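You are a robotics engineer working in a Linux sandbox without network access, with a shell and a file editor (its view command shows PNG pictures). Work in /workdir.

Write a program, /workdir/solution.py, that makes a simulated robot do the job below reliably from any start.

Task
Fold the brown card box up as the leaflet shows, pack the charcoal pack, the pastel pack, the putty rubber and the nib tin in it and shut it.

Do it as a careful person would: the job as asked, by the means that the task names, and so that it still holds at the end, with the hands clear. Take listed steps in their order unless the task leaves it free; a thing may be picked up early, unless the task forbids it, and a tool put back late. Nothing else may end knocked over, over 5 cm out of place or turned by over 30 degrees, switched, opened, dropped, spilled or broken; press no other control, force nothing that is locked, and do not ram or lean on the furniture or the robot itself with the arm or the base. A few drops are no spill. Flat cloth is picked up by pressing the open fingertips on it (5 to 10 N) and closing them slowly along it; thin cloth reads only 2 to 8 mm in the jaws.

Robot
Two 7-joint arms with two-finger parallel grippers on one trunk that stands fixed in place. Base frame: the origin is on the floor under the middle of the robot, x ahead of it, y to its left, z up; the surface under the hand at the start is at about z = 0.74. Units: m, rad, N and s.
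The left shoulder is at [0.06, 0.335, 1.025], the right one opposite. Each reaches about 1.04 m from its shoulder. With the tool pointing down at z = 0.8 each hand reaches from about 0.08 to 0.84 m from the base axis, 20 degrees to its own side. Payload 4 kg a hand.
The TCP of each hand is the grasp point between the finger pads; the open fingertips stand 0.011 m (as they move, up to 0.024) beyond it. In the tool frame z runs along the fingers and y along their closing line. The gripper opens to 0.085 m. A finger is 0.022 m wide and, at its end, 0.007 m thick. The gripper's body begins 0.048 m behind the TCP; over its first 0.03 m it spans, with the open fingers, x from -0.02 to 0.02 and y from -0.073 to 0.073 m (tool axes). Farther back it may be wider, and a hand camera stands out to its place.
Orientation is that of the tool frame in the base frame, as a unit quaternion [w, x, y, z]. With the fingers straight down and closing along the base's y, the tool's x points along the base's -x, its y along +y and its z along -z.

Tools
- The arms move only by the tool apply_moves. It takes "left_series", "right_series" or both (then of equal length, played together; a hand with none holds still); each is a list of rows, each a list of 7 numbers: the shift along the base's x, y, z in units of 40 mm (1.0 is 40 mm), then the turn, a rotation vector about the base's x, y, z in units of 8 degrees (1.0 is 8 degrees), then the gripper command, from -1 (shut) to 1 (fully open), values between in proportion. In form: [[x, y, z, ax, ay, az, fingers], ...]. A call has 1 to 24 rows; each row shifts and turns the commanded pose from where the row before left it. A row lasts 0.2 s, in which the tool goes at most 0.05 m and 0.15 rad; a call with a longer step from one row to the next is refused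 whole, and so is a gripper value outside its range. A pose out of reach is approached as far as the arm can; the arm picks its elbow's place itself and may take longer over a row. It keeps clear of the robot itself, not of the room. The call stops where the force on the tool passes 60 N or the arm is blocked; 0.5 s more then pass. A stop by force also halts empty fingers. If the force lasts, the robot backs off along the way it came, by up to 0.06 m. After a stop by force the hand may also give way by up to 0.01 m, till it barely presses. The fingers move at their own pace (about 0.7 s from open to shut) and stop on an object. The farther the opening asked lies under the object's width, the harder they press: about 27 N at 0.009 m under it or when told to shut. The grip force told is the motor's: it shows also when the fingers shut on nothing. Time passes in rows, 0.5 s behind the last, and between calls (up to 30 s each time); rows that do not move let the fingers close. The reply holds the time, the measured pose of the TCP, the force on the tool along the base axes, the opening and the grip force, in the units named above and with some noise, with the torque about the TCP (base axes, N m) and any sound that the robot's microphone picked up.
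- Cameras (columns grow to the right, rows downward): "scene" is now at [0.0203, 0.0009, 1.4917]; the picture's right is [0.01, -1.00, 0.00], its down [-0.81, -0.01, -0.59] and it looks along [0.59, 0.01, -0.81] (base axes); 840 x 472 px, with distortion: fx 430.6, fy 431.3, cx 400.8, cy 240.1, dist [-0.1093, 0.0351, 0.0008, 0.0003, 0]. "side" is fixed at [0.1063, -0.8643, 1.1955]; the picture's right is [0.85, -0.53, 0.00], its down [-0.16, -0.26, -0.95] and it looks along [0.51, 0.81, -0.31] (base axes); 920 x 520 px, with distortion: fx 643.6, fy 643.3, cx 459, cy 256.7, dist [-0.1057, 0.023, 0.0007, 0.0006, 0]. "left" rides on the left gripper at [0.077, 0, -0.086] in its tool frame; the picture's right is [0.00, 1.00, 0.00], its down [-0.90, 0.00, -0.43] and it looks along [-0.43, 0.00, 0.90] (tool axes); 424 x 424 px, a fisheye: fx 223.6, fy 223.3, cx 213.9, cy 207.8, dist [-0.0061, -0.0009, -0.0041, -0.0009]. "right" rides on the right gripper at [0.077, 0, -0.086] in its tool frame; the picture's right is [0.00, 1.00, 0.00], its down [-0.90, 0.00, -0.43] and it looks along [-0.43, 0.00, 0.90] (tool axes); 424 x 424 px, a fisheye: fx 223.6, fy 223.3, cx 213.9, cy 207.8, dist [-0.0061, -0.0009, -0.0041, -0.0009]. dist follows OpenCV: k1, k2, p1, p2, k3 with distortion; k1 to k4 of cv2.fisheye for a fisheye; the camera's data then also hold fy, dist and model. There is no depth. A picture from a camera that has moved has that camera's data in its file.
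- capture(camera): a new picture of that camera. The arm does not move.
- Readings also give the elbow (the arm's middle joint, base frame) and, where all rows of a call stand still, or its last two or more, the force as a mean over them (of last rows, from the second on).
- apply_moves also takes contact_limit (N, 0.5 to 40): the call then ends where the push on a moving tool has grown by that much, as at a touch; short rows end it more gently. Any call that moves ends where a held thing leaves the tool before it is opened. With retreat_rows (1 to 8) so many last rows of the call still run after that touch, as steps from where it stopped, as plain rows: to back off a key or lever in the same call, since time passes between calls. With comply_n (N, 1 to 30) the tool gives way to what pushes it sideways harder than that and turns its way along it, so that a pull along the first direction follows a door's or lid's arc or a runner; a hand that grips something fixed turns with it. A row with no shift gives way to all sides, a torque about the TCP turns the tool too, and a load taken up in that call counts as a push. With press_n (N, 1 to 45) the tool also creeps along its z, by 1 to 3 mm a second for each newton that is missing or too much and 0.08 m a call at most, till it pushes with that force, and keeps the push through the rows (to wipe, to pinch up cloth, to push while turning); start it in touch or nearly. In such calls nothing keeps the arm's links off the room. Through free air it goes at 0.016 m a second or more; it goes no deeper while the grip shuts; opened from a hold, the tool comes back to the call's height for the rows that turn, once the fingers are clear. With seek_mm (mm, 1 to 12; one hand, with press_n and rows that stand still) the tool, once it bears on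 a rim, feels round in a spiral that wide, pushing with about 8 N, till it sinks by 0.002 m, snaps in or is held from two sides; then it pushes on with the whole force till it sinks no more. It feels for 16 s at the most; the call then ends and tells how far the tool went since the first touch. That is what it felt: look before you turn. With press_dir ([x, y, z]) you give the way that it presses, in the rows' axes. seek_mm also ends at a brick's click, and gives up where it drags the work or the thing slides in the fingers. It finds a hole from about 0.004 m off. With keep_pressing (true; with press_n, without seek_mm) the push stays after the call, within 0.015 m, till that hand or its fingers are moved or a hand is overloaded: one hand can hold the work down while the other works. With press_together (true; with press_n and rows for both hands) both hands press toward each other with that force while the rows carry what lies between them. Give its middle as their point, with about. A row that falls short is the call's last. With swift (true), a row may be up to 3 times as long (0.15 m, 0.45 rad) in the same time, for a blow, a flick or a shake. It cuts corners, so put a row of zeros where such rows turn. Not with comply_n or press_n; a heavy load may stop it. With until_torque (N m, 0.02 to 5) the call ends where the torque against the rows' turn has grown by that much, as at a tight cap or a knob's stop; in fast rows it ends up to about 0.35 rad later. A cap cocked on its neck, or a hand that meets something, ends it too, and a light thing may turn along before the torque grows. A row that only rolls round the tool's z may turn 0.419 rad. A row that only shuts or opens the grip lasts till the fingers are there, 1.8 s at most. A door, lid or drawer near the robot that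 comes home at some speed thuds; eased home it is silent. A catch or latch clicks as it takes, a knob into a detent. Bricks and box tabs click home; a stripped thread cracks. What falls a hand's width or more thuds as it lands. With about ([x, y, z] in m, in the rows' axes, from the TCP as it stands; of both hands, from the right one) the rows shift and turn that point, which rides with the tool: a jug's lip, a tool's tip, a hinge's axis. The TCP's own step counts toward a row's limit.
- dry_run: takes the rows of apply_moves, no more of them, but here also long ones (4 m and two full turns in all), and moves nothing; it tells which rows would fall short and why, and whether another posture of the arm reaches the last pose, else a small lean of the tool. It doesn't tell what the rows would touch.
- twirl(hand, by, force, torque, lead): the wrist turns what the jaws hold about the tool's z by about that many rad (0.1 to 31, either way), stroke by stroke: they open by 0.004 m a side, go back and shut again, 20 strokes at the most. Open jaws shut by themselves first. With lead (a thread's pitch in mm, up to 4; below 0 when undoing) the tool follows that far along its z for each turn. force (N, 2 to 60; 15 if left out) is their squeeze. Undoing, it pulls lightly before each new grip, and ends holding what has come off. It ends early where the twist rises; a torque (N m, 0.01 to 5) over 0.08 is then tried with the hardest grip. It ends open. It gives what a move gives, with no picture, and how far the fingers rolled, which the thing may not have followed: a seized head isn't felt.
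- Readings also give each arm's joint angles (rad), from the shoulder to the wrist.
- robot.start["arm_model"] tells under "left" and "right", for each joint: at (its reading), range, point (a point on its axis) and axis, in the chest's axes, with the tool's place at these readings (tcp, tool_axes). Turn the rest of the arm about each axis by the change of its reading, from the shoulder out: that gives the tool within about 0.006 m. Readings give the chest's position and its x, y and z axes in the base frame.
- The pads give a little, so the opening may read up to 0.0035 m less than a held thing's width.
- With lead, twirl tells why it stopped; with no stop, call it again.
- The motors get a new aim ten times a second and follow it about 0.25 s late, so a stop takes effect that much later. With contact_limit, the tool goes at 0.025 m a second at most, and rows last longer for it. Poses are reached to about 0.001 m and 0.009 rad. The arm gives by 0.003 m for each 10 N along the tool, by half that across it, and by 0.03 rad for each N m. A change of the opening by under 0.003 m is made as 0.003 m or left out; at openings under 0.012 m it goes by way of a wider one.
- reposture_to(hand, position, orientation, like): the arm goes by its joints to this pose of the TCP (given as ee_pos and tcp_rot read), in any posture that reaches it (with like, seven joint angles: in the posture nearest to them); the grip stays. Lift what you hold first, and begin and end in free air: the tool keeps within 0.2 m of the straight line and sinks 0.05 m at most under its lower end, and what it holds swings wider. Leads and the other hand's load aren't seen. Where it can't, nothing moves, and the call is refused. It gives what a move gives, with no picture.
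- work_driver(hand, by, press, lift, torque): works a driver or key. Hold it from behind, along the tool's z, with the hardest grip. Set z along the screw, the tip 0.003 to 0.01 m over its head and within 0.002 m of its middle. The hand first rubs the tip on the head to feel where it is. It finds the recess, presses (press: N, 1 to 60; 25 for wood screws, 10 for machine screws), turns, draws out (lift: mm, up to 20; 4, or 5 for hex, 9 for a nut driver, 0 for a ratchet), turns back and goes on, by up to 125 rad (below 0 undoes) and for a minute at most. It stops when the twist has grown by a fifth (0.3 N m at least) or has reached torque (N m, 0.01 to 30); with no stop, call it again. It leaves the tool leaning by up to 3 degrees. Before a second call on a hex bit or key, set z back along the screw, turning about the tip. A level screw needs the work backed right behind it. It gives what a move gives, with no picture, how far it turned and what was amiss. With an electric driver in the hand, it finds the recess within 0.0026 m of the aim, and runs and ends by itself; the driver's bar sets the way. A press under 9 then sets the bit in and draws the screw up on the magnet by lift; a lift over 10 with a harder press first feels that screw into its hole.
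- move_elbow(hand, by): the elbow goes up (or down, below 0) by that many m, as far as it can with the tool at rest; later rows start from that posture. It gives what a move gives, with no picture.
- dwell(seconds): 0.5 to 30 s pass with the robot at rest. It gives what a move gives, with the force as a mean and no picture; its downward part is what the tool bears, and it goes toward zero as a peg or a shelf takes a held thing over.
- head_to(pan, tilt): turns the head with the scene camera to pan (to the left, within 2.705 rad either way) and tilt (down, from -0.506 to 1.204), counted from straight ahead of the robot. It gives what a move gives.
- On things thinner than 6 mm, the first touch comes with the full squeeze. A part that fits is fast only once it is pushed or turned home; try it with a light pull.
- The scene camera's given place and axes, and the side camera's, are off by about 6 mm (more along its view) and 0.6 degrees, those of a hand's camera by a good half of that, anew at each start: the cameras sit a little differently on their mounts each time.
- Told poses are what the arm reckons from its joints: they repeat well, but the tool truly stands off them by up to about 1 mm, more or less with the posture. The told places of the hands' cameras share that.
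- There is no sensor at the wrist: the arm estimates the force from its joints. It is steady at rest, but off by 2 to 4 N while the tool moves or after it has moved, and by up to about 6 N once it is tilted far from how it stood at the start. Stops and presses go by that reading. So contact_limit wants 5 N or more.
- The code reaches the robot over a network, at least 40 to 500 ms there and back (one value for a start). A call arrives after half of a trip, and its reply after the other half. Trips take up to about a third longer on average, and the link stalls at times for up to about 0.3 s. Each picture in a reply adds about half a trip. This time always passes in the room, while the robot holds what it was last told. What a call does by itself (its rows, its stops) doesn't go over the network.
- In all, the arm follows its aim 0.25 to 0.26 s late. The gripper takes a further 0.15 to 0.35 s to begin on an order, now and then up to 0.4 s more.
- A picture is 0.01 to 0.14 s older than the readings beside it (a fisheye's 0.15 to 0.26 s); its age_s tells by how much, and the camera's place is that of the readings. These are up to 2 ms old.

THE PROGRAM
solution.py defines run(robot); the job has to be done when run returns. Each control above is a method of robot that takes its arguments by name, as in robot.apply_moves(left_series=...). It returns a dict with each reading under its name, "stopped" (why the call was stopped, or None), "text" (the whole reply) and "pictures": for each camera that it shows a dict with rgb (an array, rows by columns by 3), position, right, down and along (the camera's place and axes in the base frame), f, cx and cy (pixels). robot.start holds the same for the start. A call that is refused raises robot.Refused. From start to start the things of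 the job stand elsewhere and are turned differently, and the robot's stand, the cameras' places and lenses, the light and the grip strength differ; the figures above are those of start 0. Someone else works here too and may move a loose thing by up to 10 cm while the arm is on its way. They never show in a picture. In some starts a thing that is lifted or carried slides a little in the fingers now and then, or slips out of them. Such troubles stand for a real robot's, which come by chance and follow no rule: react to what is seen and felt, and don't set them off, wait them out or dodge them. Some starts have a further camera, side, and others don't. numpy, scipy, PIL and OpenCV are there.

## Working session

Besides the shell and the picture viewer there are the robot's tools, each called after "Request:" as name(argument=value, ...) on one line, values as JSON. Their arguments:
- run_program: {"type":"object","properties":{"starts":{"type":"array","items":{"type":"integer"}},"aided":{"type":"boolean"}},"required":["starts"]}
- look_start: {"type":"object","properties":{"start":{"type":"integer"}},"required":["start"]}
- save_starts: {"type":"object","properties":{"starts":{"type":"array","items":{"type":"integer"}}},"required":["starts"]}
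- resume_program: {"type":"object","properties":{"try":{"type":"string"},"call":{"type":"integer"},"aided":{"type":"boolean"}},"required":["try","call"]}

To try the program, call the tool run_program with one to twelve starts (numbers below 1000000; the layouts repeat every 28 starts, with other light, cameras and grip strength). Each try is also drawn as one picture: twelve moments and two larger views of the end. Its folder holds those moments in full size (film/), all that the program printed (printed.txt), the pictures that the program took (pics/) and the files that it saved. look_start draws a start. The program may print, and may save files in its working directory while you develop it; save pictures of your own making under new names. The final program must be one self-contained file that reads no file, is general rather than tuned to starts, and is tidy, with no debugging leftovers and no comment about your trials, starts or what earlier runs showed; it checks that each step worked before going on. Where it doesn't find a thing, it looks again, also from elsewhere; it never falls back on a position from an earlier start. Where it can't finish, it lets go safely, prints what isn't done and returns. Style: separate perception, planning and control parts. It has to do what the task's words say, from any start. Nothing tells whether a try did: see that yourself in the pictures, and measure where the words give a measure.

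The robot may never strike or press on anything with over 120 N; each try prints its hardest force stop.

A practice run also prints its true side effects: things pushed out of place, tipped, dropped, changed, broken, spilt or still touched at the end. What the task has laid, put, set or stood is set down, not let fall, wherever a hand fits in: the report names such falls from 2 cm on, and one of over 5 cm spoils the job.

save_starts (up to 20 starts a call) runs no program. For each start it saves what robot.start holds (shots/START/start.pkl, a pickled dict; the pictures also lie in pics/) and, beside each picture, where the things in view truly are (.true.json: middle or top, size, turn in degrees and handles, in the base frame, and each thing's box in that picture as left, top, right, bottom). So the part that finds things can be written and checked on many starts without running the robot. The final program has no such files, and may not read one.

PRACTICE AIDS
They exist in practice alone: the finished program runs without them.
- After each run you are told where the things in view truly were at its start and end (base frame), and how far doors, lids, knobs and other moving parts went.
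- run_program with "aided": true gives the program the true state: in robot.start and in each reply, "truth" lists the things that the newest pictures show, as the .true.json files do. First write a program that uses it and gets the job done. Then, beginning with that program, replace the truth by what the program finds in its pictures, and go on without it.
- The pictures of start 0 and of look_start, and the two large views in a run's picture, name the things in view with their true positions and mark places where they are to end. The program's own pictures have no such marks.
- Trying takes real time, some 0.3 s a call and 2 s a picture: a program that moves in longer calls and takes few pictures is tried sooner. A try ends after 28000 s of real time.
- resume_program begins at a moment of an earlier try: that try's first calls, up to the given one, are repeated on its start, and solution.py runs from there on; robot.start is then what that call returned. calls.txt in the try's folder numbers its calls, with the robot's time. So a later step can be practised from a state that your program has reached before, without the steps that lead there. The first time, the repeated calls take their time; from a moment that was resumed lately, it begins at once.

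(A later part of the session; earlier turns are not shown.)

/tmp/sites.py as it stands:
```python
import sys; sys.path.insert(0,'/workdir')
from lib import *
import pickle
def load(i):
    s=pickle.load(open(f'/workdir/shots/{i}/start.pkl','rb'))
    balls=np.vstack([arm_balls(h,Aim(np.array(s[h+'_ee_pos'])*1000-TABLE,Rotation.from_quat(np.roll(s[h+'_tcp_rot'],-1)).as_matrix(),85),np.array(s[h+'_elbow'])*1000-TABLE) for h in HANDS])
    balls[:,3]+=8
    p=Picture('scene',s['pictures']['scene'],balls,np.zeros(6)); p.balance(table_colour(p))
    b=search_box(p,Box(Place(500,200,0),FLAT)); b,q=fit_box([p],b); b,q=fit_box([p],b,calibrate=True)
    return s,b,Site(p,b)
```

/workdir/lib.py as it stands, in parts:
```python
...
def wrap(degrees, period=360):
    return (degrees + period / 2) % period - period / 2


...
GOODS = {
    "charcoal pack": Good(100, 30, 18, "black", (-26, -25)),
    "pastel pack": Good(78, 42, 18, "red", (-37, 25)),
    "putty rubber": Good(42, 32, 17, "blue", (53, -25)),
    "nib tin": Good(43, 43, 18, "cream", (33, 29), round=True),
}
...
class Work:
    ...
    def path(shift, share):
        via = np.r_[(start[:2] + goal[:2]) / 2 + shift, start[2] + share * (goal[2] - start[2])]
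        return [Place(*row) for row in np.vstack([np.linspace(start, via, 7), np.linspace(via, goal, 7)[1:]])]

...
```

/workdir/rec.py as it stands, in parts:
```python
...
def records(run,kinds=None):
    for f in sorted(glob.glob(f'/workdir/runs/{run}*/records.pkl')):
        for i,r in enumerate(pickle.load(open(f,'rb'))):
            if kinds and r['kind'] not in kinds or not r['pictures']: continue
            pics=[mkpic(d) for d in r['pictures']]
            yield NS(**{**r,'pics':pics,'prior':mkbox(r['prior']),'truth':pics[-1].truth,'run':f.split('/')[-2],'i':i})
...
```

```bash
cd /workdir && cat rec.py && ls runs | tail -20 && ls runs/041*/ && tail -70 runs/041*/log.txt && cat /tmp/g4.py
```

```text
"""Load dev records: for r in records(run): r.kind, r.pics, r.prior, r.truth"""
import sys,pickle,glob; sys.path.insert(0,'/workdir')
from lib import *
from types import SimpleNamespace as NS
np.set_printoptions(suppress=True,precision=1,linewidth=200)
def mkbox(t): return t and Box(Place(*t[0]),*t[1:])
def mkpic(d):
    p=Picture(d['camera'],{**d['shot'],'rgb':cv2.imdecode(d['shot']['rgb'],1)},d['balls'],d['mount']); p.balance(d['grey']); p.truth=mkbox(d['truth']); p.things=d['things']; p.call=d['call']; return p
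def records(run,kinds=None):
    for f in sorted(glob.glob(f'/workdir/runs/{run}*/records.pkl')):
        for i,r in enumerate(pickle.load(open(f,'rb'))):
            if kinds and r['kind'] not in kinds or not r['pictures']: continue
            pics=[mkpic(d) for d in r['pictures']]
            yield NS(**{**r,'pics':pics,'prior':mkbox(r['prior']),'truth':pics[-1].truth,'run':f.split('/')[-2],'i':i})
def crop(p,box,size=420,draw=(),pts=None):
    px=p.project(box.place.to_table(box.rim_points()) if pts is None else pts); lo,hi=px.min(0)-12,px.max(0)+12
    s=size/max(hi-lo); M=np.array([[s,0,-lo[0]*s],[0,s,-lo[1]*s]])
    im=cv2.warpAffine(np.clip(p.rgb[...,::-1],0,255).astype(np.uint8),M,(size,size),flags=cv2.INTER_CUBIC)
    for b,c in zip(draw,((0,255,0),(255,0,255))):
        for q in (p.project(Edges(p,b).points)-lo)*s: cv2.circle(im,(int(q[0]*16),int(q[1]*16)),16,c,-1,cv2.LINE_AA,4)
    return im
023_start15
024_start15
025_start15
026_start15
027_start15
028_start15
029_start15
030_start15
031_start15
032_start0
032_start9
033_start9
034_start9
035_start9
036_start9
037_start9
038_start9
039_start9
040_start9
041_start9
calls.txt
film
film.png
log.txt
pics
printed.txt
records.pkl
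solution.py
state_fold_lid_flaps.pkl
state_pack.pkl
state_right_tray.pkl
   43  l [-115.   199.9   12.9] w40 F[-1.6 -2.3  0.3]  
   44  l [-103.9  200.8    3.1] w42 F[-16.6  -1.2   5.1]  
   45  l [-93.3 200.5  29.1] w41 F[-15.6  -1.    2.3] LLW=43 
   46  l [-114.9  199.7    4.8] w40 F[-0.4 -2.1  0.6] LLW=17 
   48  l [-43.9 200.7  21.7] w40 F[-5.7 -1.3  4.4] LLW=158 
   49  l [-82.7 199.1  77.4] w40 F[-0.8 -0.6 -0.8] LLW=94 
look 57 [350.  222.2 -80. ] tipped err [ 0.3  0.6 -0.4] {'LLW': (94, 94)} 
== fold the right lid wing in 57
   59 fly l [ -9.6 195.  110.2] w60 F[-0.8  0.   1.2]  [-0.8  0.9 -1.1  1.7  0.5  0.8  1. ]
glance 61 [350.2 222.1 -79.9] tipped err [-0.   1.1 -0.6] {} 
   62  l [ -9.7 195.2  11.2] w60 F[ 0.  -1.5  1.9]  
   63 press l [ -9.7 195.6   7.4] w64 F[-3.1 -4.7 34.7]  
   65 fly r [113.6 200.3 112. ] w40 F[-0.8  0.  -1.1]  [ 0.5  1.2 -1.   0.7  0.8  1.5  2.3]
glance 67 [350.5 222.1 -79.9] tipped err [-0.4  1.3 -0.3] {} 
   68  r [113.8 200.4  11.8] w40 F[-0.9 -0.4 -0.9]  
   69  r [103.6 202.1   3.9] w42 F[14.6 -5.7  9. ]  
   70  r [ 94.4 202.2  28.5] w42 F[13.1 -3.7  5.5] RLW=39 
   71  r [114.4 200.1   4.5] w40 F[-1.5 -0.4  3.1] RLW=15 
   73  r [ 44.1 201.5  20.5] w40 F[2.6 0.5 3.4] RLW=164 
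   74  r [ 81.2 199.8  77.7] w40 F[-0.5 -1.   0.5] RLW=97 
look 82 [350.4 222.2 -80. ] tipped err [-0.3  0.4 -0.4] {'RLW': (97, 97)} 
# right_tray 82
== set the tray upright 82
   84 fly l [  0.4  21.1 178.3] w50 F[-0.3 -0.7 -0.4]  [-0.8  1.  -1.2  1.7  0.2  1.4  0.8]
glance 86 [350.4 222.2 -80. ] tipped err [-0.5 -0.4 -0.3] {} 
   87  l [ -0.  -31.3 107.1] w50 F[-0.7  0.2  1.5]  
   88  l [  0.4 -30.9 107.2] w10 F[-1.  -1.5  0.4] IW=98 
   89  l [ -0.4 -72.6  23.7] w10 F[-2.6  1.9  6.6]  
   91  l [ 89.5 126.4  23.1] w10 F[-2.3 -3.2  1. ]  
   92  l [ 89.1 126.4  22.8] w10 F[-1.9 -3.5  3. ]  
   93  l [ 88.9 126.3  22.7] w33 F[-2.1 -1.5  0.7] WT=81 
   94  l [ 88.9 126.5  90.6] w33 F[-1.5 -0.3 -1.7]  
look 100 [494.1 230.   -0.1]  err [ 1.  -0.1 -0.5] {'BW': (37, 37)} 
# pack 100
   107 fly r [  60.9 -202.7  112.9] w50 F[-0.1 -0.  -0.3]  [ 0.2  1.1 -1.   1.1  0.9  1.4  1.7]
   109  r [  60.4 -202.4   46.2] w50 F[-0.8 -0.3  1.9]  
   110  r [  60.6 -202.6   17.7] w50 F[-0.9  0.5  1.3]  
   111  r [  60.7 -202.6   15.3] w30 F[-0.9  0.5  1.5]  
   112  r [  61.5 -202.3   76.3] w30 F[-0.4  0.1  1.2]  
   113  r [-25.7 -25.   75.2] w30 F[-0.2  0.5  1.1]  
   114  r [-25.9 -24.7  25.7] w30 F[-1.5  0.9  1.3]  
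   116  r [-25.8 -25.3  10.4] w30 F[-0.4  0.3  0.9]  
   117  r [-25.9 -25.2  11.4] w38 F[-0.5  0.4  0.9]  
   118  r [-26.6 -24.6  91.5] w38 F[-1.1  0.1  0.6]  
   126 fly r [  36.1 -267.   113.6] w62 F[-0.4  0.7  0.9]  [ 0.1  1.  -1.1  1.3  0.9  1.3  1.6]
   128  r [  35.4 -267.3   46.8] w62 F[ 0.2 -1.   1.4]  
   129  r [  35.3 -267.8   18.3] w62 F[-0.5 -0.3  1.8]  
   130  r [  35.4 -267.7   14.5] w42 F[-0.5 -0.4  2.3]  
   131  r [  35.7 -267.4   74.9] w42 F[-0.4 -0.1 -0.1]  
   132  r [-35.8  24.7  74.5] w42 F[ 0.9 -1.2  0.4]  
   133  r [-36.7  25.8  25.5] w42 F[1.  0.  0.5]  
   135  r [-37.   24.9   9.7] w42 F[1.1 0.6 1.7]  
   136  r [-37.   24.9  11.1] w50 F[1.  0.4 1.7]  
   137  r [-36.   24.8  91.6] w50 F[-0.5 -0.  -0.3]  
   145 fly r [   9.6 -332.8  112.7] w53 F[ 0.2 -0.3  1.1]  [-0.1  0.9 -1.1  1.6  0.9  1.2  1.6]
   147  r [   9.3 -332.2   46.1] w53 F[-0.5  0.7  2.7]  
   148  r [   9.1 -332.2   18. ] w53 F[-0.3  0.5  1.5]  
   149  r [   8.9 -332.5   14.7] w30 F[-0.6  0.4  1.4]  
   150  r [   9.4 -333.3   74.9] w30 F[-0.2 -0.  -0.2]  
   151  r [ 52.7 -25.   74.8] w30 F[-0.6  0.1  0.5]  
   152  r [ 52.8 -24.4  24.7] w30 F[ 0.1 -0.2  0.1]  
   154  r [ 52.6 -24.9  10.1] w30 F[-0.5  0.1  0.5]  
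   155  r [ 52.7 -24.4  11. ] w40 F[-0.6  0.6 -0.5]  
   156  r [ 52.3 -25.2  90.3] w40 F[ 0.  -0.9 -0.7]  
   164 fly r [ -16.4 -397.4  114. ] w64 F[-0.5 -0.1  0.4]  [-0.3  0.9 -1.2  1.7  0.9  1.2  1.6]
   166  r [ -16.4 -398.3   47. ] w64 F[-0.   1.   0.3]  
   167  r [ -16.5 -398.2   18.9] w64 F[-0.4  1.   1. ]  
   168  r [ -16.5 -398.1   15. ] w42 F[-0.3  0.9  1. ]  
   169  r [ -16.2 -397.8   75.5] w42 F[-0.2  0.7  1.4]  
   170  r [28.1  0.2 75.1] w42 F[ 0.3 -0.1  0.4]  
import sys; sys.path.insert(0,'/workdir'); sys.path.insert(0,'/tmp')
from rec import *
sites=pickle.load(open('/tmp/sites.pkl','rb'))
for r in records('041',['find','carry']):
  for p in r.pics:
    if p.camera!='right': continue
    out=[]
    for n,g in GOODS.items():
        c=np.array(p.things[n]['centre'])*1000
        sc,pl=search_good(p,sites[9],g,c[:2]+(20,-30),150,1.25)
        out.append(f"{sc:.2f} {np.array(pl[:2])-c[:2]} {0 if g.round else wrap(pl.yaw-p.things[n]['yaw'],180):3.0f} z{c[2]-740:.0f}".ljust(32))
    print(p.pose()[0].round(),*out)
```

View /workdir/start0/pics/000_scene.png

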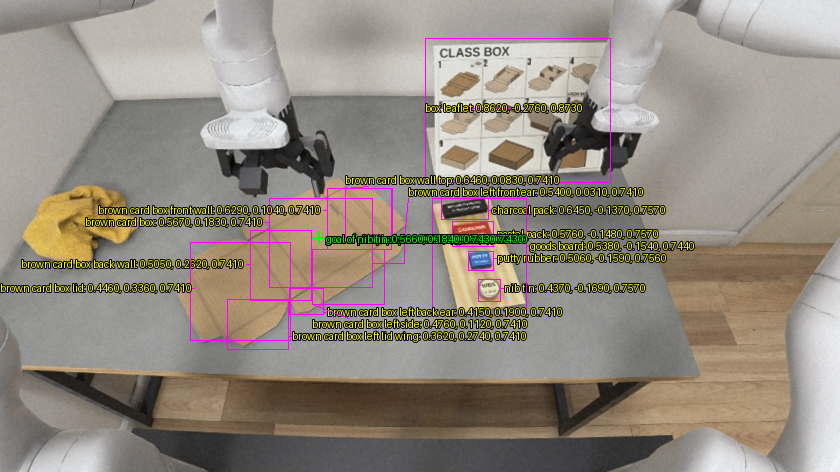

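```bash
cd /workdir && cat > /tmp/h1.py <<'E'
import sys; sys.path.insert(0,'/workdir')
from rec import *
import json,time
ims=[]
for r in records('041',['carry']):
  for p in r.pics:
    if p.camera=='right': ims.append(np.clip(p.rgb[...,::-1],0,255).astype(np.uint8))
print(len(ims))
ims=ims[:6]
cv2.imwrite('pics/m.png',np.vstack([np.hstack(ims[0::2]),np.hstack(ims[1::2])]))
for s in range(28):
    t=json.load(open(glob.glob(f'shots/{s}/pics/*scene*.true.json')[0]))
    t=t if isinstance(t,list) else t['things']
    d={x['name']:x for x in t}
    print(s,[ (round(np.hypot(d[n]['centre'][0]*1000-60,d[n]['centre'][1]*1000+335)), round(wrap(d[n]['yaw'],180))) for n in GOODS if n in d], round(d['goods board']['yaw']))
E
python3 /tmp/h1.py
```

```text
6
0 [(618, -78), (549, -80), (479, -82), (412, -81)] -81Traceback (most recent call last):
  File "/tmp/h1.py", line 15, in <module>
    print(s,[ (round(np.hypot(d[n]['centre'][0]*1000-60,d[n]['centre'][1]*1000+335)), round(wrap(d[n]['yaw'],180))) for n in GOODS if n in d], round(d['goods board']['yaw']))
                                                                                                                                                     ~^^^^^^^^^^^^^^^
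KeyError: 'goods board'
```

View /workdir/pics/m.png

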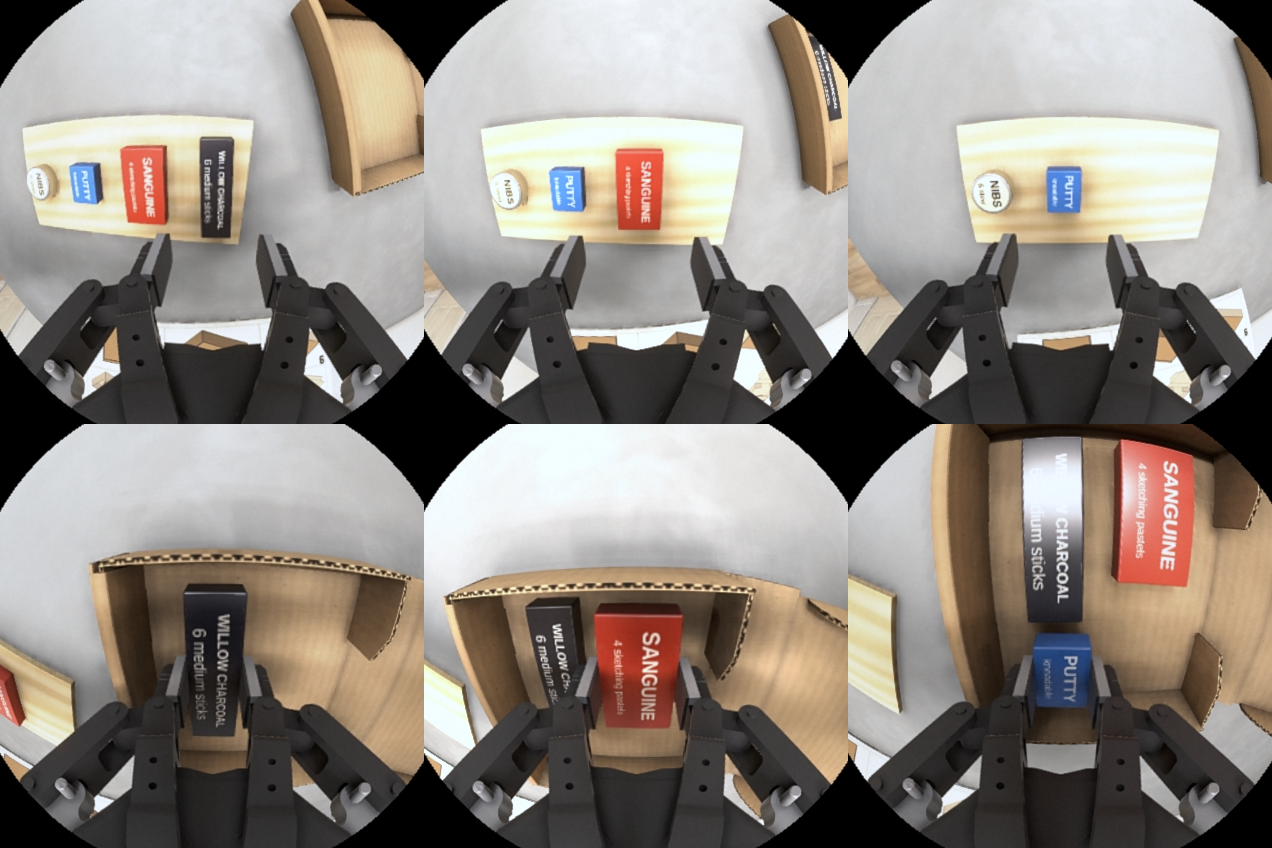

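```bash
cd /workdir && cat > /tmp/h2.py <<'E'
import sys; sys.path.insert(0,'/workdir')
from rec import *
import json,time
for s in range(28):
    d={}
    for f in glob.glob(f'shots/{s}/pics/*.true.json'):
        t=json.load(open(f))
        t=t if isinstance(t,list) else t['things']
        d.update({x['name']:x for x in t})
    print(s,[ (round(np.hypot(d[n]['centre'][0]*1000-60,d[n]['centre'][1]*1000+335)), round(wrap(d[n]['yaw'],180))) for n in GOODS if n in d], 'goods board' in d and round(d['goods board']['yaw']), sorted(set(d)-set(GOODS)-{n for n in d if 'brown' in n}))
E
python3 /tmp/h2.py; cat /tmp/t2.py; cat /tmp/g1.py
```

```text
0 [(618, -78), (549, -80), (479, -82), (412, -81)] -81 ['box leaflet', 'goods board']
1 [(615, -51), (546, -53), (476, -55), (407, -54)] False []
2 [(386, -43), (433, -45), (487, -47), (544, -46)] 134 ['goods board']
3 [(403, 42), (371, 40), (350, 37), (342, 38)] -142 ['box leaflet', 'goods board']
4 [(514, -12), (548, -14), (588, -17), (633, -16)] False []
5 [(392, 17), (365, 15), (350, 13), (348, 14)] False []
6 [(550, -76), (483, -78), (418, -80), (354, -79)] -79 ['box leaflet', 'goods board']
7 [(497, 49), (444, 47), (397, 45), (357, 46)] -134 ['goods board']
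8 [(229, 86), (296, 84), (364, 81), (432, 82)] False []
9 [(613, -18), (555, -21), (500, -23), (449, -22)] -22 ['goods board']
10 [(431, 29), (412, 27), (405, 24), (410, 25)] 25 ['goods board']
11 [(441, -77), (511, -80), (581, -82), (651, -81)] 99 ['goods board']
12 [(386, 72), (420, 70), (462, 68), (509, 69)] 69 ['box leaflet', 'goods board']
13 [(527, -65), (458, -67), (388, -69), (319, -68)] -68 ['goods board']
14 [(510, 64), (464, 62), (425, 59), (394, 60)] -120 ['goods board']
15 [(429, 32), (434, 29), (450, 27), (476, 28)] 28 ['goods board']
16 [(555, -73), (485, -75), (415, -78), (345, -77)] -77 ['goods board']
17 [(478, 40), (439, 38), (409, 35), (389, 36)] -144 ['goods board']
18 [(650, -86), (583, -89), (518, 89), (454, -90)] -90 ['goods board']
19 [(522, -90), (460, 88), (401, 86), (346, 87)] False []
20 [(341, 6), (368, 4), (405, 2), (451, 3)] -177 ['box leaflet', 'goods board']
21 [(592, 82), (530, 80), (472, 78), (415, 79)] -101 ['goods board']
22 [(494, -85), (425, -88), (358, -90), (291, -89)] False []
23 [(349, -38), (410, -40), (473, -42), (538, -41)] 139 ['goods board']
24 [(387, -21), (439, -24), (495, -26), (555, -25)] False []
25 [(497, 72), (446, 69), (399, 67), (361, 68)] False []
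26 [(360, 9), (381, 6), (411, 4), (451, 5)] False []
27 [(464, 37), (467, 34), (481, 32), (504, 33)] 33 ['box leaflet', 'goods board']
from sites import *
import time
np.set_printoptions(suppress=True,precision=0)
for i in range(28):
    s,b,site=load(i); t=time.time()
    b1=b.folded({'left side':85,'right side':85})
    b2=b1.folded({f'{a} {e} ear':93 for a in HANDS for e in('front','back')})
    r2=front_hold()+front_curling()+front_raising()+front_rolling()
    A2=best_place(site,b2,r2,Place(420,250,-10),(0,10,20,-15,-30)); m2=Work(b2,r2).margin(site,A2)
    print(i,site.front,np.array(A2),round(m2),round(Work(b2,front_catching()).margin(site,A2)),end=' | ')
import sys; sys.path.insert(0,'/workdir'); sys.path.insert(0,'/tmp')
from rec import *
import json,time,os
from sites import load
if not os.path.exists('/tmp/sites.pkl'): pickle.dump([load(i)[2] for i in range(28)],open('/tmp/sites.pkl','wb'))
sites=pickle.load(open('/tmp/sites.pkl','rb'))
for i in range(28):
    s=pickle.load(open(f'/workdir/shots/{i}/start.pkl','rb'))
    balls=np.vstack([arm_balls(h,Aim(np.array(s[h+'_ee_pos'])*1000-TABLE,Rotation.from_quat(np.roll(s[h+'_tcp_rot'],-1)).as_matrix(),85),np.array(s[h+'_elbow'])*1000-TABLE) for h in HANDS])
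    balls[:,3]+=5
    p=Picture('scene',s['pictures']['scene'],balls,np.zeros(6)); p.balance(table_colour(p))
    T={x['name']:x for x in json.load(open(f'/workdir/shots/{i}/pics/000_scene.true.json'))['things']}
    out=[]; t=time.time()
    for n,g in GOODS.items():
        p.robot_balls=balls
        sc,pl=search_good(p,sites[i],g,(500,-50),450,2.5)
        c=np.array(T[n]['centre'])*1000; e=np.hypot(*(np.array(pl[:2])-c[:2]))
        p.robot_balls=np.vstack([balls,[pl.x,pl.y,24,g.length*.6]])
        s2,_=search_good(p,sites[i],g,(500,-50),450,2.5)
        out.append(f"{sc:.2f}/{s2:.2f} {e:3.0f}")
    print(f'{i:2}',' | '.join(out),end='\n' if i%2 else '  ||  ')
```

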